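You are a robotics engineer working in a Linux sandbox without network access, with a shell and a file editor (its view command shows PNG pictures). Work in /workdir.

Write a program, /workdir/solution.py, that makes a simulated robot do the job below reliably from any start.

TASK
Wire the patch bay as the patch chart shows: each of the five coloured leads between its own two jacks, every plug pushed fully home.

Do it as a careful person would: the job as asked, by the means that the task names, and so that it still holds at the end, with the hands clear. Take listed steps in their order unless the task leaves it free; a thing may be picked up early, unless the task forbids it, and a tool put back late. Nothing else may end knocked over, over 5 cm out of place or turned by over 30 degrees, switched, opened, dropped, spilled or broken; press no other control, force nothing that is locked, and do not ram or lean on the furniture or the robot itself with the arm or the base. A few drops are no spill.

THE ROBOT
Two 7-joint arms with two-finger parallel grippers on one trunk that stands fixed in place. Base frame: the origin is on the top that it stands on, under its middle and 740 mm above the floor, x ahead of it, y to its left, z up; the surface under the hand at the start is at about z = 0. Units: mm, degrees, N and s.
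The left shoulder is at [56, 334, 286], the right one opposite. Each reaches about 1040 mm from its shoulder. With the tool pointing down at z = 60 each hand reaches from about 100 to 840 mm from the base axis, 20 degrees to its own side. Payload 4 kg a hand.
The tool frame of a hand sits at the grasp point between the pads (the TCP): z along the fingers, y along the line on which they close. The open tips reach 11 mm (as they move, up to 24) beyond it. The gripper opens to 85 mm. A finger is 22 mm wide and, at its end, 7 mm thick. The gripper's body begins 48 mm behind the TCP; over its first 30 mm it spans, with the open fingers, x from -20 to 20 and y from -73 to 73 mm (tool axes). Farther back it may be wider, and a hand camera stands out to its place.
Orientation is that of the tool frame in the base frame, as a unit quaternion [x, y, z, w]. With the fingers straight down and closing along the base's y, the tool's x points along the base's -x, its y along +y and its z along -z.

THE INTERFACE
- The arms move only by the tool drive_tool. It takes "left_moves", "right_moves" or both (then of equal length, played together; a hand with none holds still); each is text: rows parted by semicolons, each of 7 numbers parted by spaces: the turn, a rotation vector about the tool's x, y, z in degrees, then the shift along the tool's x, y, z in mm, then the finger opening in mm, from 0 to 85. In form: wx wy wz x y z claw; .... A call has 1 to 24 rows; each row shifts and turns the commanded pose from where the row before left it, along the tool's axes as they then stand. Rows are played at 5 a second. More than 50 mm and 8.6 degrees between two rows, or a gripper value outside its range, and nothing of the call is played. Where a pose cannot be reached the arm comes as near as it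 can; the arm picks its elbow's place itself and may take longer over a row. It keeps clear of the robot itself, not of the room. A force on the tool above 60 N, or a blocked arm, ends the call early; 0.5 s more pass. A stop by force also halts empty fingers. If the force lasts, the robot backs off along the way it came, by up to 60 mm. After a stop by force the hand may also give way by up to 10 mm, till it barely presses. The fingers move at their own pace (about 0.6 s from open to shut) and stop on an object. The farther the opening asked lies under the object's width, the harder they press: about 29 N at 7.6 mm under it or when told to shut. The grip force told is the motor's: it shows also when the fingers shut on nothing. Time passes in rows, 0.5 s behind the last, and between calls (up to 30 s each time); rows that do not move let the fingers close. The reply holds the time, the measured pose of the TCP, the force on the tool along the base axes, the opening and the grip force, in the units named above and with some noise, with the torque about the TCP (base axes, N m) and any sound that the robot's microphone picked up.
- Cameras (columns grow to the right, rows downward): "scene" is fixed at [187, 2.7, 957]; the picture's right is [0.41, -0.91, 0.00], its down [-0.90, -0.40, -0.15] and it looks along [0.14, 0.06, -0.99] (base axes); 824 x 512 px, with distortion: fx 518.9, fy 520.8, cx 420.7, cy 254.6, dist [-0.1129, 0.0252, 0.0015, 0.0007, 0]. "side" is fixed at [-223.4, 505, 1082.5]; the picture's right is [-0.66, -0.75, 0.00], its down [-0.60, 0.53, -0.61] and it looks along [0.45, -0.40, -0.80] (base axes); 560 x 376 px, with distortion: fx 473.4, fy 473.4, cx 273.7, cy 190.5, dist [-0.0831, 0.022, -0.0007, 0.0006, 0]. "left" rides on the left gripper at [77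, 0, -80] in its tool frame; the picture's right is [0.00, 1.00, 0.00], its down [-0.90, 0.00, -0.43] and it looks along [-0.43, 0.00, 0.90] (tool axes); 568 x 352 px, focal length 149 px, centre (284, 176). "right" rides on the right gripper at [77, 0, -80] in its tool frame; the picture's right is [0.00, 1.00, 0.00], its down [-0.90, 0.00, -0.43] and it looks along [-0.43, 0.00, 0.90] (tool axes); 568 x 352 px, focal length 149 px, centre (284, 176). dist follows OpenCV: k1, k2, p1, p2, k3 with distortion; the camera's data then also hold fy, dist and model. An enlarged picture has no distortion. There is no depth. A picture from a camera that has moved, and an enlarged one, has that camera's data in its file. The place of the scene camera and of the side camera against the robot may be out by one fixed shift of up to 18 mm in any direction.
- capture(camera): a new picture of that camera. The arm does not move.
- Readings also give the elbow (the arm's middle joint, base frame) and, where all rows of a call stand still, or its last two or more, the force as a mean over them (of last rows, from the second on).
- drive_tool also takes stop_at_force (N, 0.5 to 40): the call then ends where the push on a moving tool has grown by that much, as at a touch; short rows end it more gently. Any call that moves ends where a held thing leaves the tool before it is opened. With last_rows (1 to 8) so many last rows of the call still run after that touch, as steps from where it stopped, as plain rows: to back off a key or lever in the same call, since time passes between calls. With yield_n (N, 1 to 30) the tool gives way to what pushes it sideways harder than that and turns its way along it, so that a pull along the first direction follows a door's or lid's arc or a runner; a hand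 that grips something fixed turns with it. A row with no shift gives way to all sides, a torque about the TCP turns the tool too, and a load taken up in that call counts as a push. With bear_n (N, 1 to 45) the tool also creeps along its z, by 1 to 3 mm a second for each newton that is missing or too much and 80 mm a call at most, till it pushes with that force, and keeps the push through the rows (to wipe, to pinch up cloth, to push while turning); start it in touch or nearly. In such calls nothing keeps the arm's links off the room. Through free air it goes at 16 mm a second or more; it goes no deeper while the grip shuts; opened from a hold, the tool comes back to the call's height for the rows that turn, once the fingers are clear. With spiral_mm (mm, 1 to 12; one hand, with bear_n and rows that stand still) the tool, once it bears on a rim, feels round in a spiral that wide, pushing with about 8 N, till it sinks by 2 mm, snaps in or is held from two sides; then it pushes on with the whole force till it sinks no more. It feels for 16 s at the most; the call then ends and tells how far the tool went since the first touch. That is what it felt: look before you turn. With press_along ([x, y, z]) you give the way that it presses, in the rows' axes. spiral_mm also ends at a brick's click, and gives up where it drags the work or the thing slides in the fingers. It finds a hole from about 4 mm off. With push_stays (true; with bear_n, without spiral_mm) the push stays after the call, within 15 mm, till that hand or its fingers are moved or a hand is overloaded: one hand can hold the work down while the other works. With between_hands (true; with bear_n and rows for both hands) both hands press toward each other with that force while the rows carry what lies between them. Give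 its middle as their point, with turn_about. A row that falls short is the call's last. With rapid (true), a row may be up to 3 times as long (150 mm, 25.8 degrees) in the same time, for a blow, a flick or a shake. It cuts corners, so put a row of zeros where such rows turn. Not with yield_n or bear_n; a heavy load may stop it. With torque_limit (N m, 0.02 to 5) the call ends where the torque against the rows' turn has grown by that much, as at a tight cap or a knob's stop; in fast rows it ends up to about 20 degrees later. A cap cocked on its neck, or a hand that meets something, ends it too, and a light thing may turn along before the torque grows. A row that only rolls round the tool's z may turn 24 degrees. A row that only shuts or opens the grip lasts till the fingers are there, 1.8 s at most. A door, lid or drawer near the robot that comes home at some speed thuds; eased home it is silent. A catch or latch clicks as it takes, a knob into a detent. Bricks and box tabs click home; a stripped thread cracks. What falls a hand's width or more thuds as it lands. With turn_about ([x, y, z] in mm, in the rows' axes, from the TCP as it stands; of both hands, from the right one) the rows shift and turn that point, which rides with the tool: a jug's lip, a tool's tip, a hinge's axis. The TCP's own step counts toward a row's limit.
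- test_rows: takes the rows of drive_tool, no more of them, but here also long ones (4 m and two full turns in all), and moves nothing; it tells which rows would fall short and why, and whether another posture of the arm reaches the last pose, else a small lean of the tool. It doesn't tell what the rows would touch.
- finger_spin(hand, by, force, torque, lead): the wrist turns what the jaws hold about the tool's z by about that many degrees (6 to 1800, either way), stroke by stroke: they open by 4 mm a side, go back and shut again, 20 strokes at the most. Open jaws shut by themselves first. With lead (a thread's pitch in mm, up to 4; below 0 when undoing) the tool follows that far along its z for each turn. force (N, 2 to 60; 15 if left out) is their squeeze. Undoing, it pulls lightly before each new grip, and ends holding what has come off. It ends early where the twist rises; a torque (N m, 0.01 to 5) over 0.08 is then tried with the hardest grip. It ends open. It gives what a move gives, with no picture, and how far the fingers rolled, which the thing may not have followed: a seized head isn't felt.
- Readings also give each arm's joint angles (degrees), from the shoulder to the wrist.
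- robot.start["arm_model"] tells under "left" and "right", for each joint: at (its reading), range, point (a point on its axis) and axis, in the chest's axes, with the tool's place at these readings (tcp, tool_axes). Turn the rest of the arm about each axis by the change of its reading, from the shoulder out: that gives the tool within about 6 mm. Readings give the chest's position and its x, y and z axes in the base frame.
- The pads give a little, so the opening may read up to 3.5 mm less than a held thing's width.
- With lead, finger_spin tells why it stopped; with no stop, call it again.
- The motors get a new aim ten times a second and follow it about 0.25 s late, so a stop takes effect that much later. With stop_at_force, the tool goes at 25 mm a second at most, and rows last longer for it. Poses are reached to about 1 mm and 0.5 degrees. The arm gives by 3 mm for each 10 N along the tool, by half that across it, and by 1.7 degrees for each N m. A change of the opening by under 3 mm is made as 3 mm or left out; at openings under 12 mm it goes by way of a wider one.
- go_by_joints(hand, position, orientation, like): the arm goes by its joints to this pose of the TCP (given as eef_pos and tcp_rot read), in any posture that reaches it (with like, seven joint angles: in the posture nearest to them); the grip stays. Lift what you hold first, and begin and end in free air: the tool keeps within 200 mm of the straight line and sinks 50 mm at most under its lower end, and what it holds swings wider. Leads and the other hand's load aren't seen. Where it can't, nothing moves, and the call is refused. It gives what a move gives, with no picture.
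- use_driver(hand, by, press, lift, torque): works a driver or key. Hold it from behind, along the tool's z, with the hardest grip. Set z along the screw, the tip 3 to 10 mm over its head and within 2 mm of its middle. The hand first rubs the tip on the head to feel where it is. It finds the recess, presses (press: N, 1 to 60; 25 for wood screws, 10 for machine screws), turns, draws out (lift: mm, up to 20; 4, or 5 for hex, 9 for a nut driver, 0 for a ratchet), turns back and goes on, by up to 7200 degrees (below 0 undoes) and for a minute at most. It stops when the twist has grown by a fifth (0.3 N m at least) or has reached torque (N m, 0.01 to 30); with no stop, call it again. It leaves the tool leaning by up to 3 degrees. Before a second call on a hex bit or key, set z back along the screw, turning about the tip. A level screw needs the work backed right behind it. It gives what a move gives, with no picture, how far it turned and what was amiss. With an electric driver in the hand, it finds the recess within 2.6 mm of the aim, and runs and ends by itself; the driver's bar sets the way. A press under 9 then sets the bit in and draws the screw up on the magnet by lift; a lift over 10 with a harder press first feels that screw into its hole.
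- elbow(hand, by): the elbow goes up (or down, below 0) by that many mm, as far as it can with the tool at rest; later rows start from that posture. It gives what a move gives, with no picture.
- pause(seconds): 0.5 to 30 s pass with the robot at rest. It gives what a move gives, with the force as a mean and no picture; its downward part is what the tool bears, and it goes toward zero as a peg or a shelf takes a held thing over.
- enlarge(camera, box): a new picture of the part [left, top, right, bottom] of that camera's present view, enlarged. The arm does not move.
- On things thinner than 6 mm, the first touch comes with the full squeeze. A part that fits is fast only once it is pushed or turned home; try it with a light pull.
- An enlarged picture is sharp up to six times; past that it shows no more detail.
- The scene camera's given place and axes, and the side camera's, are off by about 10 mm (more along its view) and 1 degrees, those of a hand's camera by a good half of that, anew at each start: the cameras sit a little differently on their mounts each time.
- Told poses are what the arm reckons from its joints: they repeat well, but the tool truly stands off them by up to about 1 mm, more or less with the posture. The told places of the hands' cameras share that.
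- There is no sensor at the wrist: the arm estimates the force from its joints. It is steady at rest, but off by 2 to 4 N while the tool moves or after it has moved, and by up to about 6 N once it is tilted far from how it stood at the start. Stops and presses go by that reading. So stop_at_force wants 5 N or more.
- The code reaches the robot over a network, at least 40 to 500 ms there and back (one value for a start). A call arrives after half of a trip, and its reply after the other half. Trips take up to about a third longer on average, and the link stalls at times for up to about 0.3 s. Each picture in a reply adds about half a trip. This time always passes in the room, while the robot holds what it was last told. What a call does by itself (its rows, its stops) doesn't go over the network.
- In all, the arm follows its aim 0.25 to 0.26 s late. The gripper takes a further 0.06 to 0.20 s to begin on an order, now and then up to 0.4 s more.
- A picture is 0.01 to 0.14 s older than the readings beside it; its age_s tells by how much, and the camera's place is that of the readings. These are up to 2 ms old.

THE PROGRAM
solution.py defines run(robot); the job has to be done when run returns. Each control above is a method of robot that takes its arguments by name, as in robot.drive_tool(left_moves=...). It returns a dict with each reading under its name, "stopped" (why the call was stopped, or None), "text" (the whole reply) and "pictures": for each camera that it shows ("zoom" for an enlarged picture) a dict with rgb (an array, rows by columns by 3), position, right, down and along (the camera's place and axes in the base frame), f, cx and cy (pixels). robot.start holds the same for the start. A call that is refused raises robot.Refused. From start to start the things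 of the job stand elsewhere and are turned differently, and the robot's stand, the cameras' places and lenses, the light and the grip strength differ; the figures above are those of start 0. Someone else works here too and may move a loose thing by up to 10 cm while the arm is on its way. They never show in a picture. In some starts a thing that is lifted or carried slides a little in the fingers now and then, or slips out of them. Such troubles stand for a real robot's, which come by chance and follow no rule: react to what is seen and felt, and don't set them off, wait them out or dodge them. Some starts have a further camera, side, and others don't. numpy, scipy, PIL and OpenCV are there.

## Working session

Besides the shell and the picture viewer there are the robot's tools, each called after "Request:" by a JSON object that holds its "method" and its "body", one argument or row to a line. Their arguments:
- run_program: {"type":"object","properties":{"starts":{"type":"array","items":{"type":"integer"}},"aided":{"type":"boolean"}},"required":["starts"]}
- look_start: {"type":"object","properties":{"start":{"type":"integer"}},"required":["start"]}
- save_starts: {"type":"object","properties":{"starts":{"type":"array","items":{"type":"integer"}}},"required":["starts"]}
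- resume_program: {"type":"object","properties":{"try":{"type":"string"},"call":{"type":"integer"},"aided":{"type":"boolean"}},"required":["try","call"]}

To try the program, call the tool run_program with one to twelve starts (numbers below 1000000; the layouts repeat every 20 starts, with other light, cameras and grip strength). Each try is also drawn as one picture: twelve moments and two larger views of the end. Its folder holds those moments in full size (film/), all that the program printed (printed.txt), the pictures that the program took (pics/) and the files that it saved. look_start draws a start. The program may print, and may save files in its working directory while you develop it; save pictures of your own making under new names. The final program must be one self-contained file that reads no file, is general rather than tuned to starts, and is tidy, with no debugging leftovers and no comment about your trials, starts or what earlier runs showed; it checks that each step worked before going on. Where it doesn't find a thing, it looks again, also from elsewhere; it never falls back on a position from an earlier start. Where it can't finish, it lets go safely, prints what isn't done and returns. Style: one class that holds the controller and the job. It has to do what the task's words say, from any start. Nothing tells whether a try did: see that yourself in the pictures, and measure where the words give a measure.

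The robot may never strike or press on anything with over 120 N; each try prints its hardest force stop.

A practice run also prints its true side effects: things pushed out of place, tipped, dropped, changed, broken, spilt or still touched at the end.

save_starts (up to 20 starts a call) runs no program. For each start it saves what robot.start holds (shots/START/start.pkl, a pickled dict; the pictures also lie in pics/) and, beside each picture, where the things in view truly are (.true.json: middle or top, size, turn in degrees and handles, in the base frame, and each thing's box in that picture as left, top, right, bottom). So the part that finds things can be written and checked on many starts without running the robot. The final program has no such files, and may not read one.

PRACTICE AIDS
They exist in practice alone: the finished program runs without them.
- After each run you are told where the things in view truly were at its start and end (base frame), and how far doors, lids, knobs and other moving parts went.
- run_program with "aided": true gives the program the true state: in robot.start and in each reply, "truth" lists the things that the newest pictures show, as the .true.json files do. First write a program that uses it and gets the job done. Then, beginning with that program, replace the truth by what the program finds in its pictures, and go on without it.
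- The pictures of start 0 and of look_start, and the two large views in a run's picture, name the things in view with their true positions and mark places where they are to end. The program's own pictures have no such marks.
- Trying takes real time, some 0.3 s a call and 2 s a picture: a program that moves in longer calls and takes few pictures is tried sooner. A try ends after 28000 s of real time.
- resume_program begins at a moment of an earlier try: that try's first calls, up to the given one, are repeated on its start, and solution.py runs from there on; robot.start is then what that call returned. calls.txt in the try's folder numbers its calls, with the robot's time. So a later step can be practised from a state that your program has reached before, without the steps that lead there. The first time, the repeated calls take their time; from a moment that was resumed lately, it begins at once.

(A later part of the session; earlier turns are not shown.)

```bash
cd /workdir && ls && wc -l src/*.py && cat build.sh && cat src/a_head.py
```

```text
base.py
bays.pkl
build.sh
ch.py
charts.pkl
col.py
det.pkl
dev.py
ed.py
exp1.py
exp2.py
exp3.py
exp4.py
exp5.py
feas.py
kin.py
lg.sh
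mont.py
off1.py
pairs.pkl
pics
runs
shots
shp.py
solution.py
src
src_bak_1950
src_bak_2300
src_onehand
start0
t_c2.py
t_cal.py
t_cal2.py
t_cal3.py
t_cal4.py
t_col.py
t_cord.py
t_d1.py
t_d2.py
t_dbg.py
t_det.py
t_det2.py
t_f.py
t_f2.py
t_f3.py
t_f4.py
t_f5.py
t_f6.py
t_find.py
t_free.py
t_ft.py
t_h3.py
t_h4.py
t_hang.py
t_hold.py
t_hold2.py
t_insp.py
t_jack.py
t_lay.py
t_loop.py
t_pair.py
t_plan.py
t_set.py
t_shape.py
t_stuck.py
t_sw.py
t_v2.py
t_v3.py
t_view.py
t_wall.py
t_wall2.py
t_wall3.py
t_z.py
tile.py
tr.py
v
vis1.py
x1.py
x2.py
x3.py
x4.py
x5.py
x6.py
x7.py
x8.py
   318 src/a_head.py
   273 src/b_arm.py
    93 src/c_move.py
   282 src/d_see.py
   353 src/e_plugs.py
   257 src/f_plan.py
   512 src/g_job.py
   151 src/z_dev.py
    27 src/z_test1.py
  2266 total
#!/bin/sh
cat src/[a-y]_*.py src/z_dev.py $1 > solution.py && python -c "import solution"
"""Wire a patch bay as its chart shows.

One hand lifts a lead by a plug and the other catches that plug's twin as it
hangs. Both hold them at a slant, stand them upright and push them into their
jacks in turn. The hand cameras find the bay, the chart and the plugs, and every
move is tried on a model of the arms and the desk before it is made.

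Lengths are in mm. A "stance" is a pose of the tool as six numbers: x, y, z,
heading (the side that the camera is on), lean (about that heading) and slant
(of the fingers toward that heading), the angles in degrees.
"""
from itertools import islice, permutations, product

import cv2
import numpy as np
from scipy.optimize import least_squares, linear_sum_assignment
from scipy.spatial.transform import Rotation

HANDS = ("left", "right")
OWN_SIDE = {"left": 70.0, "right": -70.0}       # the heading in which each arm works most freely
UP = np.array([0.0, 0.0, 1.0])
TOOL_DOWN = np.diag([1.0, -1.0, -1.0])
CAMERA_AT = np.array([77.0, 0.0, -80.0])

# The bay, in its own frame: origin in the middle of its top, y toward the outputs.
BAY_HALF = np.array([137.0, 67.0])
BAY_TOP = 53.0
MAP_STEP = 0.5
JACKS = np.array([[39.0 * (col - 2.5), 24.0 * row, 0.0] for row in (1, -1) for col in range(6)])

# The chart, in its own frame: origin in the middle of its front foot, y toward its back.
CHART_LEAN = np.radians(26.5)
CHART_HALF_WIDTH, CHART_TOP = 210.0, 265.0
WALL_BEHIND, WALL_ASKEW = 163.0, 0.12       # the least room to the wall, and how much of it a mm sideways may cost
CHART_PANEL_AT, CHART_PANEL_HALF = 197.0, np.array([127.0, 68.0])
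CHART_DOTS = JACKS[:, :2] * 1.025

# A plug, along its axis from the middle of its barrel.
BARREL_RADIUS, PIN_RADIUS, CORD_RADIUS = 7.0, 3.175, 2.2
BOOT_END, BOOT_MIDDLE, BARREL_HALF, PIN_TIP = -28.0, -22.5, 18.0, 48.0
PIN_LENGTH = PIN_TIP - BARREL_HALF
HANG = np.array([64.0, 0.0, 293.0])         # from a hanging plug to the tool that holds its twin upright
HANG_PER_TILT = np.array([-0.2, 0.0, 0.62])  # what each degree of that twin's tilt adds to it


def plug_outline():
    """Points of a plug's outline: along its axis, across, off toward its rim, weight and slope of each.

    Rows of the first kind lie on its sides, the others on the far half or the near half of a rim.
    """
    profile = [*((t, BARREL_RADIUS, 1.0, 0.0) for t in np.linspace(-16, 16, 9)),
               *((t, PIN_RADIUS, 0.8, 0.0) for t in (21, 25, 29, 33, 37, 41, 43, 45)),
               *((t, 3.3 + 0.16 * (t + 26), 0.5, 0.16) for t in (-26, -23.5, -21)),
               (46.7, 2.75, 1.5, -0.9), (47.4, 2.1, 1.5, -1.1)]
    sides = [(t, s * r, 0.0, weight, s * slope) for s in (-1, 1) for t, r, weight, slope in profile]
    outer, near = ([(t, s * u, np.sqrt(r * r - u * u), weight, 0.0) for s in (-1, 1) for t, r, u, weight in rims] for rims in (
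        ((18, 7, 4.3, 1), (18, 7, 5.6, 1), (-18, 6.6, 5.4, 1), (48, 1.5, 0.3, 1.5), (48, 1.5, 0.9, 1.5)),
        ((18, 7, 0.8, 1), (18, 7, 2.3, 1), (-18, 4.6, 0.8, 1), (-18, 4.6, 2.6, 1), (-28, 3, 0.5, 1.5), (-28, 3, 1.5, 1.5))))
    return np.array(sides + outer + near), np.repeat([0, 1, 2], [len(sides), len(outer), len(near)])


OUTLINE, OUTLINE_KIND = plug_outline()

# Colours as log(R/G) and log(B/G), counted from those of the bay's grey top.
HUES = {"green": (-0.66, -0.52), "blue": (-0.38, 0.58), "white": (0.01, -0.04),
        "red": (0.95, -0.1), "yellow": (0.2, -1.1)}

PAD_HALF, PAD_END = 11.0, 23.5
AHEAD = 5.0         # how far the middle of a held barrel is ahead of the pads' contact
GAP = 23.0          # finger opening round a plug
WIDE_GAP = 40.0     # finger opening round a hanging plug
SAFE_Z = 260.0      # tool height for travel, over the cords of the finished leads
WAIT_AWAY = 150.0   # how far from the jack of its twin a held plug waits its turn
TETHER = 300.0      # how far a hand that holds a plug may be from that plug's twin
HOVER = 82.0        # a held pin's height over the bay while it is lined up
GIVE = 0.18         # how far the arm gives for each newton

# Angles between the fingers and a plug, each with a cost; from 90 on it has to be caught anew for its jack.
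GRASP_ANGLES = ((45.0, 0.0), (55.0, 0.4), (35.0, 0.8), (66.0, 1.5), (90.0, 5.0), (110.0, 5.5), (135.0, 6.0))
CATCH_ANGLES, CATCH_DEPTH = ((45.0, 0.0), (35.0, 0.6), (55.0, 0.8)), 9.0
# Ways to hold a lead up: the turn from the heading in which the hand goes on, the slant and a cost.
HANGERS = ((0, -45.0, 0.0), (0, -10.0, 0.4), (-40, -45.0, 0.7), (40, -45.0, 0.7), (-80, -45.0, 1.5), (80, -45.0, 1.5))
# The ways to tug at a cord under the bay: the turn from straight out, and the rise.
TUGS = ((0, 60.0), (35, 60.0), (20, 85.0), (55, 65.0), (0, 75.0))
# The tries at a jack: where the pin feels for its mouth, toward the camera and sideways, and from
# which side, counted from the bay's nearer edge, it first sweeps cords away.
TRIES = (([(0, 0), (-3, 0), (3, 0)], None), ([(0, 0), (-5.5, 0), (0, 3), (0, -3), (5.5, 0)], 0),
         ([(0, 0), (-3, 0), (3, 0)], 60), ([(0, 0), (-3, 2.5), (-3, -2.5), (3, 2.5), (3, -2.5)], -60),
         ([(0, 0), (-3, 0), (3, 0)], 180))


def mirrored(balls, axis):
    balls = np.array(balls, float)
    other = balls.copy()
    other[:, axis] *= -1
    return np.vstack([balls, other])


# The hand as balls (x, y, z, radius) in the tool frame, the fingers' ends first.
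HAND_BALLS = np.vstack([
    mirrored(mirrored([[6.5, 14.5, 19, 4.5], [6, 15.5, 9, 6], [6, 16.5, -3, 7], [6, 17.5, -14, 7]], 0), 1),
    mirrored(mirrored([[6, 30.5, -24, 9], [11, 18, -26, 10], [6, 43, -42, 11], [6, 55, -64, 13],
                       [10, 16, -48, 12], [6, 40, -76, 13]], 0), 1),
    mirrored([[-43, 8, -86, 16], [-43, 8, -112, 16], [60, 28, -135, 29]], 1),
    [[79, 0, -94, 26], [52, 0, -112, 18], [55, 0, -150, 30], [0, 0, -105, 43], [0, 0, -140, 45],
     [0, 0, -180, 45], [0, 0, -220, 48], [0, 0, -265, 56], [0, 0, -310, 58]]])
FINGER_BALLS = 16
WRIST_OVERBENT = np.radians(-20.0)      # from beyond this the wrist can't swing back with the hand pointing down
ARM_RADII = np.array([60.0, 78.0, 62.0, 54.0, 60.0])    # upper arm, elbow, forearm twice and wrist


def other_than(hand):
    return HANDS[hand == "left"]


def unit(v):
    return v / np.linalg.norm(v, axis=-1, keepdims=True)


def level(heading):
    """The level unit vector of a heading."""
    angle = np.radians(heading)
    return np.stack([np.cos(angle), np.sin(angle), np.zeros_like(angle)], -1)


def heading_of(v):
    return np.degrees(np.arctan2(v[..., 1], v[..., 0]))


def wrap(angle):
    return (angle + 180.0) % 360.0 - 180.0


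def turned(heading):
    """The axes, as columns, of a level frame with this heading."""
    x = level(np.asarray(heading, float))
    return np.stack([x, np.cross(UP, x), np.broadcast_to(UP, x.shape)], -1)


def axes_of(stance):
    angles = np.asarray(stance, float)[..., 3:] * [1, 1, -1]
    matrix = Rotation.from_euler("ZXY", angles.reshape(-1, 3), degrees=True).as_matrix()
    return matrix.reshape(angles.shape + (3,)) @ TOOL_DOWN


def stance_of(place, axes):
    turn = axes @ TOOL_DOWN
    angles = [np.arctan2(-turn[..., 0, 1], turn[..., 1, 1]), np.arcsin(np.clip(turn[..., 2, 1], -1, 1)),
              np.arctan2(turn[..., 2, 0], turn[..., 2, 2])]
    return np.concatenate([place, np.degrees(np.stack(angles, -1))], -1)


def stance_with(point, place, heading, slant, lean=0.0):
    """The stance that puts a point of the tool frame at a place."""
    stance = np.r_[0.0, 0.0, 0.0, heading, lean, slant]
    stance[:3] = place - axes_of(stance) @ point
    return stance


def shifted(stance, shift):
    return stance + np.r_[shift, 0.0, 0.0, 0.0]


def raised(stance, height):
    return shifted(stance, UP * max(height - stance[2], 0.0))


def backed(stance, far):
    """A stance drawn back as nearly upward as the plane of the pads allows."""
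    closing = axes_of(stance)[:, 1]
    return shifted(stance, far * unit(UP - closing[2] * closing))


def drawn_back(stance, far):
    """A stance drawn back along the fingers."""
    return shifted(stance, -far * axes_of(stance)[:, 2])


def side_steps(stance, sweep):
    """Two stances for a pair of pictures, to the left and right of one."""
    return [shifted(stance, axes_of(stance)[:, 1] * sweep * side) for side in (-0.5, 0.5)]


def in_rows(stances, step=45.0, turn=7.5):
    """Cuts the straight ways between stances into steps that fit a row each."""
    rows = [stances[0]]
    for a, b in zip(stances, stances[1:]):
        count = max(np.linalg.norm(b[:3] - a[:3]) / step, np.linalg.norm(b[3:] - a[3:]) / turn)
        if count > 1e-6:
            rows.extend(np.linspace(a, b, int(np.ceil(count)) + 1)[1:])
    return np.array(rows)


def to_segment(points, a, b):
    along = np.clip((points - a) @ (b - a) / ((b - a) @ (b - a)), 0.0, 1.0)
    return np.linalg.norm(points - a - along[..., None] * (b - a), axis=-1)


def project(picture, points):
    ray = points - picture["position"]
    depth = np.maximum(ray @ picture["along"], 1.0)
    x, y = ray @ picture["right"] / depth, ray @ picture["down"] / depth
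    if "dist" in picture:
        r2 = np.minimum(x * x + y * y, 1.5)
        gain = 1 + picture["dist"][0] * r2 + picture["dist"][1] * r2 * r2
        x, y = x * gain, y * gain
    return np.stack([picture["cx"] + picture["f"] * x,
                     picture["cy"] + picture.get("fy", picture["f"]) * y], -1)


def ray_of(picture, pixel):
    x, y = (np.asarray(pixel) - [picture["cx"], picture["cy"]]).T / picture["f"]
    return unit(picture["along"] + np.multiply.outer(x, picture["right"]) + np.multiply.outer(y, picture["down"]))


def sample(picture, image, points, how=cv2.INTER_LINEAR):
    """An image's values where the points lie in it; 0 outside it."""
    pixels = project(picture, points).astype(np.float32)
    values = cv2.remap(image, pixels.reshape(-1, *pixels.shape[-2:]), None, how)
    return values.reshape(points.shape[:-1] + image.shape[2:])


def grid(half, step):
    """Points of the plane z = 0 round its origin, as rows by columns by 3."""
    x, y = np.meshgrid(*(np.arange(-round(h / step), round(h / step) + 1) * step for h in half))
    return np.stack([x, y, np.zeros_like(x)], -1)


def log_grey(picture):
    return np.log(picture["rgb"].astype(np.float32).mean(2) + 8)


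def log_hue(rgb, cast=(0.0, 0.0)):
    """log(R/G) and log(B/G) less a camera's cast, and the log of the brightest channel."""
    log = np.log(rgb.astype(np.float32) + 8)
    return log[..., 0] - log[..., 1] - cast[0], log[..., 2] - log[..., 1] - cast[1], log.max(-1)


def hold_way(hold):
    """The way that the pin points in the tool frame.

    A hold is the barrel's place there, the pin's angle from the fingers and its skew toward one pad.
    """
    angle, skew = np.radians(hold[..., 3]), np.radians(hold[..., 4])
    return np.stack([np.sin(angle) * np.cos(skew), np.sin(skew), np.cos(angle) * np.cos(skew)], -1)


def held_point(hold, along=0.0):
    """A point of a held plug's axis in the tool frame."""
    return hold[..., :3] + along * hold_way(hold)


def hold_for(angle, depth=6.0):
    """The hold with the plug at this angle and its axis this deep in the pads."""
    way = hold_way(np.array([0.0, 0.0, 0.0, angle, 0.0]))
    down = np.array([-way[2], 0.0, way[0]])
    line = (abs(down[0]) * PAD_HALF + down[2] * PAD_END - depth) * down + np.outer(np.arange(-40, 40, 0.1), way)
    on_pad = line[(np.abs(line[:, 0]) <= PAD_HALF) & (line[:, 2] <= PAD_END)]
    return np.r_[on_pad.mean(0) + AHEAD * way, angle, 0.0]


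def firm(hold):
    """Whether a hold has the pin pointing well ahead and enough of the barrel between the pads to push it."""
    barrel = held_point(hold, np.arange(-BARREL_HALF, BARREL_HALF)[:, None])
    between = (np.abs(barrel[:, 0]) <= PAD_HALF) & (barrel[:, 2] <= PAD_END)
    lowest = np.max(np.array([[PAD_HALF, 0, PAD_END], [-PAD_HALF, 0, PAD_END]]) @ hold_way(hold))
    return 20 < hold[3] < 76 and between.sum() >= 4 and held_point(hold, BARREL_HALF) @ hold_way(hold) > lowest + 4


def fine_detail(grey, blur):
    """What is left of a top view without its shading and glare; 0 where it shows nothing."""
    seen = cv2.erode((grey > 0).astype(np.float32), np.ones((5, 5)))
    smooth = cv2.GaussianBlur(grey * seen, (0, 0), blur) / (cv2.GaussianBlur(seen, (0, 0), blur) + 1e-6)
    return np.tanh((grey - smooth) / 0.25) * seen


def pin_way(plugs):
    """The way that the pin points, for plugs given as x, y, z, heading and rise."""
    rise = np.radians(plugs[..., 4:5])
    return level(plugs[..., 3]) * np.cos(rise) + UP * np.sin(rise)


def plug_points(plugs, along):
    """Points of the plugs' axes, this far from the middle of the barrel toward the pin."""
    return plugs[..., None, :3] + pin_way(plugs)[..., None, :] * np.array(along, float)[:, None]


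def ramp(x, low, high):
    return np.clip((x - low) / (high - low), 0.0, 1.0)


class PatchBayJob:
    """The controller and the job."""

    def __init__(self, robot):
        self.robot = robot
        self.readings = robot.start
        self.random = np.random.default_rng(0)
        chest, axes = np.array(robot.start["chest position"]), np.array(robot.start["chest axes"])
        self.models = {hand: self.arm_model(robot.start["arm_model"][hand], chest, axes) for hand in HANDS}
        self.openings = dict.fromkeys(HANDS, 85.0)
        self.parked = set()
        self.heard = set()      # "snap" and "pop": a plug went home, or left it
        self.active = None      # the hand at work
        self.casts = {}         # hand: its camera's colour cast
        self.print_map = None   # the fine detail of the bay's top
        self.mounts = {}        # hand: how its camera truly sits against its told place
        self.bay = None         # x, y, heading
        self.chart = None       # x, y, heading
        self.wiring = {}        # colour: its two jacks
        self.seated = {}        # jack: colour
        self.proud = {}         # jack: how far the plug in it is from home
        self.desk = []          # points known to lie on the desk
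        self.anchor = None      # where the twin of the active hand's plug is held or seated
        self.setbacks = []      # stances in which a grasp or an insertion failed
        self.loose = {colour: [] for colour in HUES}    # colour: its loose plugs as last seen
        self.cords = {colour: [] for colour in HUES}    # colour: places where its cord was last seen on the desk
```

```bash
cd /workdir && cat src/g_job.py
```

```text
    # ------------------------------------------------------------ handling

    def holds_plug(self, hand):
        return 9.0 < self.readings[hand + "_opening"] < 17.0

    def sight(self, plan, colour):
        """Looks at a plan's plug from close by; its pose, or None if it isn't there."""
        hand, where = plan["hand"], plan["plug"][:3]
        pictures = self.begin(plan) and self.take_pair(hand, plan["route"][:2], where, 65.0)
        if not pictures:
            return None
        self.look_for_bay(hand)
        near = [each for each, plugs in self.loose.items() if any(np.linalg.norm(plug[:3] - where) < 70 for plug in plugs)]
        self.note_plugs(pictures, near)
        plug = min(self.loose[colour], key=lambda plug: np.linalg.norm(plug[:3] - where), default=None)
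        return plug if plug is not None and np.linalg.norm(plug[:3] - where) < 30 else None

    def take(self, plan, plug):
        """Grasps a plug from where the hand has looked at it, much as planned; the hold, or None with the hand empty."""
        hand, route = plan["hand"], plan["route"]
        options = []
        for grasp in self.grasps(hand, plug, plan["grasp"]["hold"][3], margin=0.0):
            change = wrap(grasp["stance"][3:] - route[3][3:])
            if np.linalg.norm(change) < 25:
                stance = np.r_[grasp["stance"][:3], route[3][3:] + change]
                options.append({"route": [backed(stance, far) for far in (np.linalg.norm(route[2] - route[3]), 18, 0)],
                                "hold": grasp["hold"], "cost": grasp["cost"] + np.linalg.norm(change) / 40})
        grasp = self.playable(hand, options)
        if not grasp:
            return None
        if self.move(hand, grasp["route"][:2], step=30.0):
            self.move(hand, grasp["route"][2:], step=5.0, stop_at_force=10)
            if np.linalg.norm(self.tool(hand)[0] - grasp["route"][2][:3]) < 5.5:
                self.set_fingers(hand, 0.0)
                if self.holds_plug(hand):
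                    return grasp["hold"]
        self.let_go(hand)
        return None

    def sight_hanging(self, hand, colour, route, near, reach, least):
        """Looks for a hanging plug from the first two stances of a route; its pose, or None."""
        pictures = self.take_pair(hand, route[:2], near + [[0, 0, 30], [0, 0, -50]], reach)
        return self.find_hanging(pictures, colour, near, reach, least) if pictures else None

    def catch(self, hand, colour, showing, options):
        """Grasps the plug that hangs from the other hand; the hold, or None with the hand empty."""
        self.active = hand
        plan = self.choose(hand, options)
        self.set_fingers(hand, WIDE_GAP)
        if not (plan and self.begin(plan)):
            return None
        self.ask("pause", seconds=5)
        plug = self.sight_hanging(hand, colour, plan["route"], showing["spot"], 90.0, 1.3)
        for _ in range(4):
            way = plug is not None and self.playable(hand, self.catch_ways(plug, showing["stance"]))
            if not way:
                break
            before, plug = plug, self.sight_hanging(hand, colour, way["route"], plug[:3], 30.0, 1.6)
            if plug is not None and np.linalg.norm(plug[:3] - before[:3]) < 12:
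                route = [shifted(stance, plug[:3] - before[:3]) for stance in way["route"][2:]]
                if self.move(hand, route, step=12.0):
                    self.set_fingers(hand, 0.0)
                    if self.holds_plug(hand):
                        return way["hold"]
                    self.set_fingers(hand, WIDE_GAP)
                self.move(hand, route[:1], step=12.0)
                self.ask("pause", seconds=6)
        self.play(hand, [plan["route"][1:2]], [0])
        return None

    def let_go(self, hand):
        """Opens the fingers and draws the hand back along them and up.

        Where a cord holds it back, it gives that some slack and slips out across its pull.
        """
        self.set_fingers(hand, GAP if self.stance(hand)[2] < 150 else WIDE_GAP)
        for count in range(6):
            here, rest = self.stance(hand), self.force(hand)
            backs = [shifted(drawn_back(here, far / (1 + count)), 12 * UP) for far in (150, 110, 70, 35, 0)]
            self.play(hand, [[back, raised(back, SAFE_Z)] for back in backs], range(0, 10, 2), stop_at_force=6)
            if not self.readings["stopped"]:
                break
            pull = unit(self.force(hand) - rest + 1e-6)
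            out = unit(np.cross(np.cross(pull, 0.2 * UP - axes_of(here)[:, 2]), pull) + 1e-6)
            slack = shifted(self.stance(hand), 12 * pull)
            self.play(hand, [[slack, shifted(slack, far * out)] for far in (70, 45, 20)], range(3), stop_at_force=7)
        if self.stance(hand)[2] < SAFE_Z - 10:
            self.move(hand, [raised(self.stance(hand), SAFE_Z)], step=25.0)

    def draw_up(self, hand, heights, force):
        """Slowly raises the hand, as nearly straight and as high as the arm can; False if a pull stops it."""
        here = self.stance(hand)
        inward = unit((self.models[hand]["points"][1] - here[:3]) * [1, 1, 0])
        routes, costs = [], []
        for height, far, slant in product(heights, (0, 70, 140, -70), (here[5], 0.0, -45.0)):
            top = raised(shifted(here, far * inward), height)
            routes.append([raised(here, 110), np.r_[top[:4], 0.0, slant]])
            costs.append((heights[0] - height) / 50 + abs(far) / 70 + abs(slant - here[5]) / 100)
        return self.play(hand, routes, costs, stop_at_force=force) or not self.readings["stopped"]

    def draw_to(self, hand, places, heading):
        """Draws a held lead to the first of these places that the hand can get to, its pin toward a heading if it can.

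        False if a pull stops it.
        """
        here, routes, costs = self.stance(hand, heading), [], []
        for (rank, place), share, slant in product(enumerate(places), (0.0, 0.5, 1.0), (here[5], 0.0, -35.0)):
            turn = share * (here[3] - heading)
            routes.append([np.r_[place, heading + turn, 0.0, slant]])
            costs.append(rank + abs(turn) / 60 + abs(slant - here[5]) / 70)
        return self.play(hand, routes, costs, stop_at_force=6) or not self.readings["stopped"]

    def tug_along(self, hand, start, heading, rise):
        """Draws a lead out along a ray for as long as it gives; whether it came all the way.

        The tugs are short, with slack between them, so that a cord that has hooked itself can't tip the bay.
        """
        way, drawn = pin_way(np.r_[start, heading, rise]), []
        nearest = max(np.linalg.norm(self.tool(hand)[0] - start), 75.0)
        self.draw_to(hand, [start + (nearest + more) * way for more in (0, 25, 55)], heading)
        while len(drawn) < 3 or drawn[-1] > drawn[-3] + 12:
            if self.draw_to(hand, [start + far * way for far in (370, 330, 290)], heading) or not self.holds_plug(hand):
                return True
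            drawn.append((self.tool(hand)[0] - start) @ way)
            self.move(hand, [shifted(self.stance(hand), 30 * way)], step=5.0, stop_at_force=16)
            self.move(hand, [shifted(self.stance(hand), -45 * way)], step=10.0)
        return False

    def work_free(self, hand, plug):
        """Works the cord of a held plug, which lay in this pose, out from under the bay; whether it came free.

        Steep pulls in line with the bay's middle raise its edge without dragging it. Where those
        gain nothing, it pulls more from the side that unwinds the cord from a foot.
        """
        entry, _ = self.cord_entry(plug)
        aside = np.sign(wrap(heading_of(entry) - heading_of(self.in_bay(plug[:3])[:2] - entry)))
        self.move(hand, [shifted(self.stance(hand), -12 * UP)], step=5.0)
        for turn, rise in TUGS:
            heading = self.bay[2] + heading_of(entry) + aside * turn
            if self.tug_along(hand, self.on_bay(np.r_[entry, -BAY_TOP]) + 25 * level(heading), heading, rise):
                return self.holds_plug(hand)
        return False

    def lift(self, hand, plug):
        """Draws up a lead whose held plug lay in this pose; whether it hangs free."""
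        return ((self.draw_up(hand, (330.0, 280.0), 6) or self.work_free(hand, plug))
                and self.draw_up(hand, (480.0, 420.0, 360.0), 10) and self.holds_plug(hand))

    def put_back(self, hand, grasp):
        """Lowers a lead that won't come up to where it was grasped, and lets go of it."""
        ends = [raised(grasp, height) for height in (grasp[2] + 10, 80, 120)]
        self.play(hand, [[raised(end, 150), end] for end in ends], range(0, 6, 2), stop_at_force=10)
        self.let_go(hand)

    def lay_down(self, hand):
        """Lowers a held lead to a free place where plugs have lain before, or else where it is, and lets go of it."""
        here = self.stance(hand)
        ends = [np.r_[spot, 35.0, here[3] + turn, 0, 0] for spot in self.desk[:24] for turn in (0, -60, 60, -120, 120)]
        others = [plug[:3] for plug in self.loose_ones()]
        costs = [np.linalg.norm(end - here) / 200 + 3 * any(np.linalg.norm(end[:3] - other) < 90 for other in others)
                 + 3 * ramp(self.room_distance(end[:3]), 90, 30) + 6 * ramp(self.body_distance(hand, end[:3]), 130, 60)
                 for end in ends]
        if not self.play(hand, [[raised(here, 420), raised(end, 420), end] for end in ends], costs, step=25.0):
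            here = self.stance(hand)
            self.play(hand, [[np.r_[here[:2], height, here[3:]]] for height in (40, 90, 140, 200)], range(0, 8, 2), stop_at_force=8)
        self.let_go(hand)

    def stand_over(self, hand, jack, hold):
        """The route that stands a held plug over a jack and takes it home; None if there is no room.

        If the arm can't play one from its posture, it changes that first.
        """
        here, ways = self.stance(hand), self.insertions(hand, jack, hold)
        way = self.playable(hand, [
            {"route": [raised(self.over(home), here[2]), self.over(home), home],
             "cost": way["cost"] + abs(home[3] - here[3]) / 45}
            for way in ways for home in self.windings(way["stance"], here[3])])
        if way:
            return way["route"]
        plan = self.choose(hand, [dict(way, route=[self.over(way["stance"]), way["stance"]]) for way in ways])
        return [plan["route"][0], *plan["route"]] if plan and self.begin(plan) else None

    def line_up(self, hand, jack, grasped):
        """Stands the held plug over a jack, as both measure; the stance in which it will be home, or None."""
        route = self.stand_over(hand, jack, grasped) if firm(grasped) else None
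        for _ in range(4):
            if not (route and self.move(hand, route[:2], step=30.0) and self.holds_plug(hand)):
                break
            hold = self.measure_hold(hand, grasped)
            if hold is None and self.move(hand, [shifted(self.stance(hand), 30 * UP)]):
                hold = self.measure_hold(hand, grasped)
            if hold is None or not firm(hold):
                break
            picture = self.photograph(hand, self.on_bay(JACKS[jack]), 85.0)
            if not (self.track_bay(picture, least=0.2) or self.look_for_bay(hand)):
                break
            route = self.stand_over(hand, jack, hold)
            miss = route and route[1] - self.stance(hand)
            if route and np.linalg.norm(miss[:2]) < 25 and np.linalg.norm(miss[3:]) < 9:
                return shifted(route[2], self.jack_places(picture)[jack] - self.on_bay(JACKS[jack]))
        return None

    def sweep_to(self, hand, home, heading):
        """Brings the pin down beside its jack and low across it, to push the cords that lie there out of its way."""
        high, low = shifted(self.over(home), 30 * UP), shifted(home, UP * (PIN_LENGTH + 3))
        routes = [[shifted(high, before * level(heading)), shifted(low, before * level(heading)),
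                   shifted(low, -beyond * level(heading)), low] for before, beyond in ((23, 23), (23, 12), (16, 16), (16, 5))]
        self.move(hand, [high], step=25.0)
        self.play(hand, routes, range(0, 8, 2), step=5.0, stop_at_force=12)

    def enter(self, hand, home, offsets):
        """Feels for the jack's mouth at these offsets; once the pin is in, the force that was felt before; or None.

        It gives up where the pin is stopped above the bay's top.
        """
        for offset in offsets:
            aim = shifted(home, turned(home[3]) @ np.r_[offset, 0])
            if not self.move(hand, [shifted(aim, UP * (PIN_LENGTH + 5))], step=25.0) or not self.holds_plug(hand):
                return None
            rest = self.force(hand)
            self.move(hand, [shifted(aim, UP * (PIN_LENGTH - 12))], step=2.5, stop_at_force=10)
            tip = self.stance(hand)[2] - aim[2] - PIN_LENGTH
            self.last_tips.append(tip)
            if tip < -7:
                return rest
            if tip > 3.5:
                return None
            self.move(hand, [shifted(self.stance(hand, home[3]), 8 * UP)])
        return None

    def push_home(self, hand, home, rest):
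        """Pushes the pin down its jack, giving way to what it feels sideways; whether the plug was heard to snap home."""
        self.heard.discard("snap")
        depth = self.stance(hand)[2] - home[2] + 4
        self.last_push = []
        for _ in range(4):
            aside = GIVE * (self.force(hand) - rest)[:2]
            self.move(hand, [shifted(self.stance(hand), np.r_[aside, -depth])], step=3.0, stop_at_force=40)
            push, across = self.force(hand)[2], np.linalg.norm((self.force(hand) - rest)[:2])
            self.last_push.append(np.round([self.stance(hand)[2] - home[2], push, across, *(aside @ turned(home[3])[:2, :2])], 1).tolist())
            if "snap" in self.heard or (push > 32 and across < 5) or push > 42:
                break
            depth = 3.0 if push < 32 else 0.5
        self.move(hand, [shifted(self.stance(hand), UP * GIVE * max(push, 0))])
        return "snap" in self.heard

    def plug_in(self, hand, colour, jack, hold, anchor):
        """Puts a held plug, whose twin is at the anchor, into a jack; whether it went home."""
        self.anchor = anchor
        outward = self.bay[2] + 90 * np.sign(JACKS[jack, 1])
        for count, (offsets, sweep) in enumerate(TRIES):
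            home = self.line_up(hand, jack, hold)
            if home is None:
                break
            if sweep is not None:
                self.sweep_to(hand, home, outward + sweep)
            rest = self.enter(hand, home, offsets)
            if rest is not None and self.push_home(hand, home, rest):
                self.seated[jack] = colour
                break
            self.setbacks += [home] * (count % 2)
            self.move(hand, [raised(self.stance(hand), self.over(home)[2])], step=15.0)
        self.anchor = None
        return jack in self.seated

    def hand_over(self, hand, hold):
        """Raises a hand until the lead can hang from it once the other hand lets go."""
        self.active = hand
        plug, heading = self.tool(other_than(hand))[0], self.stance(hand)[3]
        tops = [self.hanger(plug - slack * UP, heading, slant, hold) for slack in (50, 100, 150) for slant in (-45.0, -10.0)]
        self.play(hand, [[top] for top in tops], range(0, 12, 2), step=30.0)

    def hold_both(self, colour, hold):
        """Has the free hand catch the twin of the active hand's plug; the pairing that they stand ready for, or None."""
        hand, other = self.active, other_than(self.active)
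        for count in range(9):
            self.take_turn(hand)
            showing = self.holds_plug(hand) and self.choose(hand, self.showings(hand, colour, hold))
            if not showing and (hand in self.parked or not self.holds_plug(hand)):
                break
            if not showing:
                self.park(hand)
                continue
            options = self.catches(other, colour, showing)
            trial = self.choose(other, options)
            shown = trial and trial["cost"] < 6.5 + count and self.begin(showing) and self.holds_plug(hand)
            caught = self.catch(other, colour, showing, options) if shown else None
            if caught is not None:
                self.play(other, [[raised(showing["stance"], self.stance(other)[2] + 25)]], [0], step=30.0)
                self.active = hand
                self.play(hand, [showing["route"][1:2]], [0], step=30.0)
                if np.linalg.norm(self.tool(hand)[0] - showing["route"][1][:3]) < 50:
                    self.active = other
                    self.play(other, [[showing["stance"]]], [0], step=30.0)
                    return dict(showing, holds={hand: hold, other: caught})
                self.hand_over(hand, hold)
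                self.active = other
                self.let_go(other)
            self.setbacks.append(showing["stance"])
        self.take_turn(hand)
        return None

    def seat_first(self, colour, hold):
        """Seats one plug of the lead that the active hand holds up, catching anew a plug that won't go in.

        The hand that holds the lead afterwards is the active one; gives its hold.
        """
        for _ in range(4):
            pair = self.hold_both(colour, hold)
            if not pair:
                break
            first = self.active = pair["first"]
            second, hold = other_than(first), pair["holds"][first]
            way = pair["ways"][first]
            done = "anew" not in way and self.plug_in(first, colour, way["jack"], hold, self.tool(second)[0])
            if done or self.holds_plug(second):
                hold = pair["holds"][second]
                if not done:
                    self.hand_over(second, hold)
                self.active = first
                self.let_go(first)
                self.take_turn(second)
            if done:
                break
        return hold

    def best_pick(self, options_of):
        """The cheapest plan of either hand among its options to take something, with that hand ready; or None."""
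        hand, other = self.active, other_than(self.active)
        plan = self.choose(hand, options_of(hand))
        if not plan or plan["cost"] > 2.5:
            options = options_of(other)
            better = self.choose(other, options)
            if better and (not plan or better["cost"] < plan["cost"] - 1):
                self.take_turn(other)
                plan = self.choose(other, options)
        if plan and self.openings[self.active] != GAP:
            self.set_fingers(self.active, GAP)
        return plan

    def fetch_out(self, colour):
        """Lifts a lead whose plugs are out of reach or of sight by its cord, and lays it down in the open."""
        spots, self.cords[colour], self.loose[colour] = self.cords[colour], [], []
        plan = self.best_pick(lambda hand: self.cord_picks(hand, spots))
        if not (plan and self.begin(plan)):
            return
        hand, (_, above, grasp) = plan["hand"], plan["route"]
        self.setbacks.append(grasp)
        if self.move(hand, [above], stop_at_force=10):
            self.move(hand, [shifted(grasp, -3 * UP)], step=3.0, stop_at_force=7)
            self.set_fingers(hand, 0.0)
            if self.draw_up(hand, (330.0, 280.0), 8):
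                self.lay_down(hand)
                return
        self.put_back(hand, grasp)

    def take_loose(self, colour, variety):
        """Finds a lead on the desk and lifts it by one of its plugs; the hold, or None."""
        self.search_desk([colour], 30, 1, variety)
        if len(self.loose[colour]) == 1:
            self.survey(self.loose[colour][0], variety)
        plan = self.best_pick(lambda hand: self.picks(hand, self.loose[colour]))
        if not plan or (variety and plan["cost"] > 9):
            self.fetch_out(colour)
            return None
        plug = self.sight(plan, colour)
        hold = None if plug is None else self.take(plan, plug)
        if hold is not None and self.lift(self.active, plug):
            return hold
        if self.holds_plug(self.active):
            self.put_back(self.active, plan["route"][3])
        elif hold is not None:
            self.let_go(self.active)
        self.setbacks.append(plan["route"][3])
        self.survey(plan["plug"], variety)
        return None

    def take_seated(self, jack):
        """Pulls a plug out of its jack; the hold, or None."""
        colour = self.seated.pop(jack)
        plan = self.best_pick(lambda hand: self.picks(hand, [self.seated_plug(jack)]))
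        if plan and self.begin(plan):
            self.look_for_bay(self.active)
            hold = self.take(plan, self.seated_plug(jack))
            if hold is not None:
                self.move(self.active, [shifted(self.stance(self.active), (PIN_LENGTH + 15) * UP)], step=8.0)
                if self.holds_plug(self.active):
                    self.heard.discard("pop")
                    self.proud.pop(jack, None)
                    return hold
                self.let_go(self.active)
            self.setbacks.append(plan["route"][3])
        self.seated[jack] = colour
        self.inspect()
        return None

    def wire(self, colour, variety):
        """One try at getting a lead into its jacks; a lead that is partly in is pulled and plugged anew."""
        taken = sorted(set(self.wiring[colour]) & set(self.seated), key=lambda jack: jack not in self.proud)
        hold = self.take_seated(taken[0]) if taken else self.take_loose(colour, variety)
        if hold is None:
            return
        self.loose[colour], self.cords[colour] = [], []
        if len(taken) == 1:
            self.draw_up(self.active, (480.0, 420.0, 360.0), 10)
        if len(taken) < 2:
            hold = self.seat_first(colour, hold)
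        hand, jacks = self.active, self.open_jacks(colour)
        if len(jacks) == 2 and self.holds_plug(hand):
            self.lay_down(hand)
            return
        if len(jacks) == 1 and self.holds_plug(hand):
            twin = self.seated_plug(sum(self.wiring[colour]) - jacks[0])
            if not self.plug_in(hand, colour, jacks[0], hold, twin[:3]):
                self.play(hand, [[shifted(self.stance(hand), -drop * UP)] for drop in (70, 45, 20)], range(3), stop_at_force=7)
        self.let_go(hand)
        if self.is_wired(colour):
            self.setbacks = []

    def is_wired(self, colour):
        return all(jack in self.seated and jack not in self.proud for jack in self.wiring[colour])

    # ------------------------------------------------------------ the job

    def find_things(self):
        """Finds the bay and the chart from afar, with the hands drawn aside if need be; whether they show."""
        pictures = self.robot.start["pictures"]
        for _ in range(4):
            found = [self.find_bay(picture, (380, 0), (280, 620)) for picture in pictures.values()]
            best, share, _ = max(found, key=lambda each: each[1])
            if share > 0.65:
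                self.bay = np.median([bay for bay, share, _ in found if share > 0.65 and np.abs(bay - best).max() < 60], 0)
                self.chart, _ = self.find_chart(list(pictures.values()))
                return True
            for hand, side in zip(HANDS, (1, -1)):
                self.move(hand, [shifted(self.stance(hand), [-30.0, 60.0 * side, 40.0])])
            pictures = {name: self.ask("capture", camera=name)["pictures"][name] for name in pictures}
        return False

    def read_wiring(self):
        """Reads the chart from close by, from another side if it doesn't read plainly."""
        hand = self.active
        for turn in (0, 30, -30, 15, -15):
            middle = self.on_chart(self.chart[None], np.zeros((1, 2)))[0, 0]
            options = self.views_of(hand, middle, 300.0, (25.0, 45.0))
            for option in options:
                option["cost"] = abs(wrap(option["route"][0][3] - self.chart[2] - 90 - turn)) / 20
            plan = self.choose(hand, [option for option in options if option["cost"] < 3])
            if plan and self.begin(plan):
                picture = self.photograph(hand, middle, 190.0)
                chart, plainness = self.find_chart([picture])
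                if plainness > 0.75:
                    self.chart = chart
                    self.wiring = self.read_chart(picture)
                    if self.wiring:
                        return True
        return False

    def get_bearings(self):
        """Finds the bay, sets the hands' cameras right and reads the chart; whether the work can begin."""
        if not self.find_things():
            return False
        for hand in 2 * HANDS:
            if hand not in self.mounts:
                self.take_turn(hand)
                self.calibrate(hand)
        for hand in reversed(self.mounts) if len(self.mounts) == 2 else ():
            self.take_turn(hand)
            if self.read_wiring():
                return True
        return False

    def inspect(self):
        """Looks at the bay from several sides and notes the plugs that have left their jacks or stand proud."""
        hand, seen_from, views = self.active, [], []
        self.take_turn(hand)
        for _ in range(7):
            if len(views) < 4 and self.fresh_view(hand, self.views_of(hand, self.on_bay(20 * UP), 330.0, (35.0,)), seen_from):
                self.tag = "inspect"
                picture = self.photograph(hand, self.on_bay(JACKS + 20 * UP), 30.0)
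                if self.track_bay(picture, least=0.2) or self.look_for_bay(hand):
                    views.append((picture, self.jack_places(picture)))
        allowed = 2.5 if "pop" in self.heard else 4.0
        self.heard.discard("pop")
        for jack in list(self.seated) if views else ():
            rise, plainness = self.rise_of(views, jack)
            self.proud.pop(jack, None)
            if plainness < 0.22:
                del self.seated[jack]
            elif rise > allowed:
                self.proud[jack] = rise

    def run(self):
        if not self.get_bearings():
            print("Not done: the bay or the chart could not be made out.")
            return
        self.search_desk(self.wiring, 4, 2)
        order = self.wiring_order()
        for lap in range(4):
            for colour, count in product(order, range(3)):
                if not self.is_wired(colour):
                    self.wire(colour, variety=2.0 * (lap + count > 1))
                    if "pop" in self.heard:
                        self.inspect()
            self.inspect()
            if all(map(self.is_wired, order)):
                break
        self.park(self.active)
        for colour in order:
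            if not self.is_wired(colour):
                print(f"Not done: the {colour} lead is not home in both of its jacks.")
```

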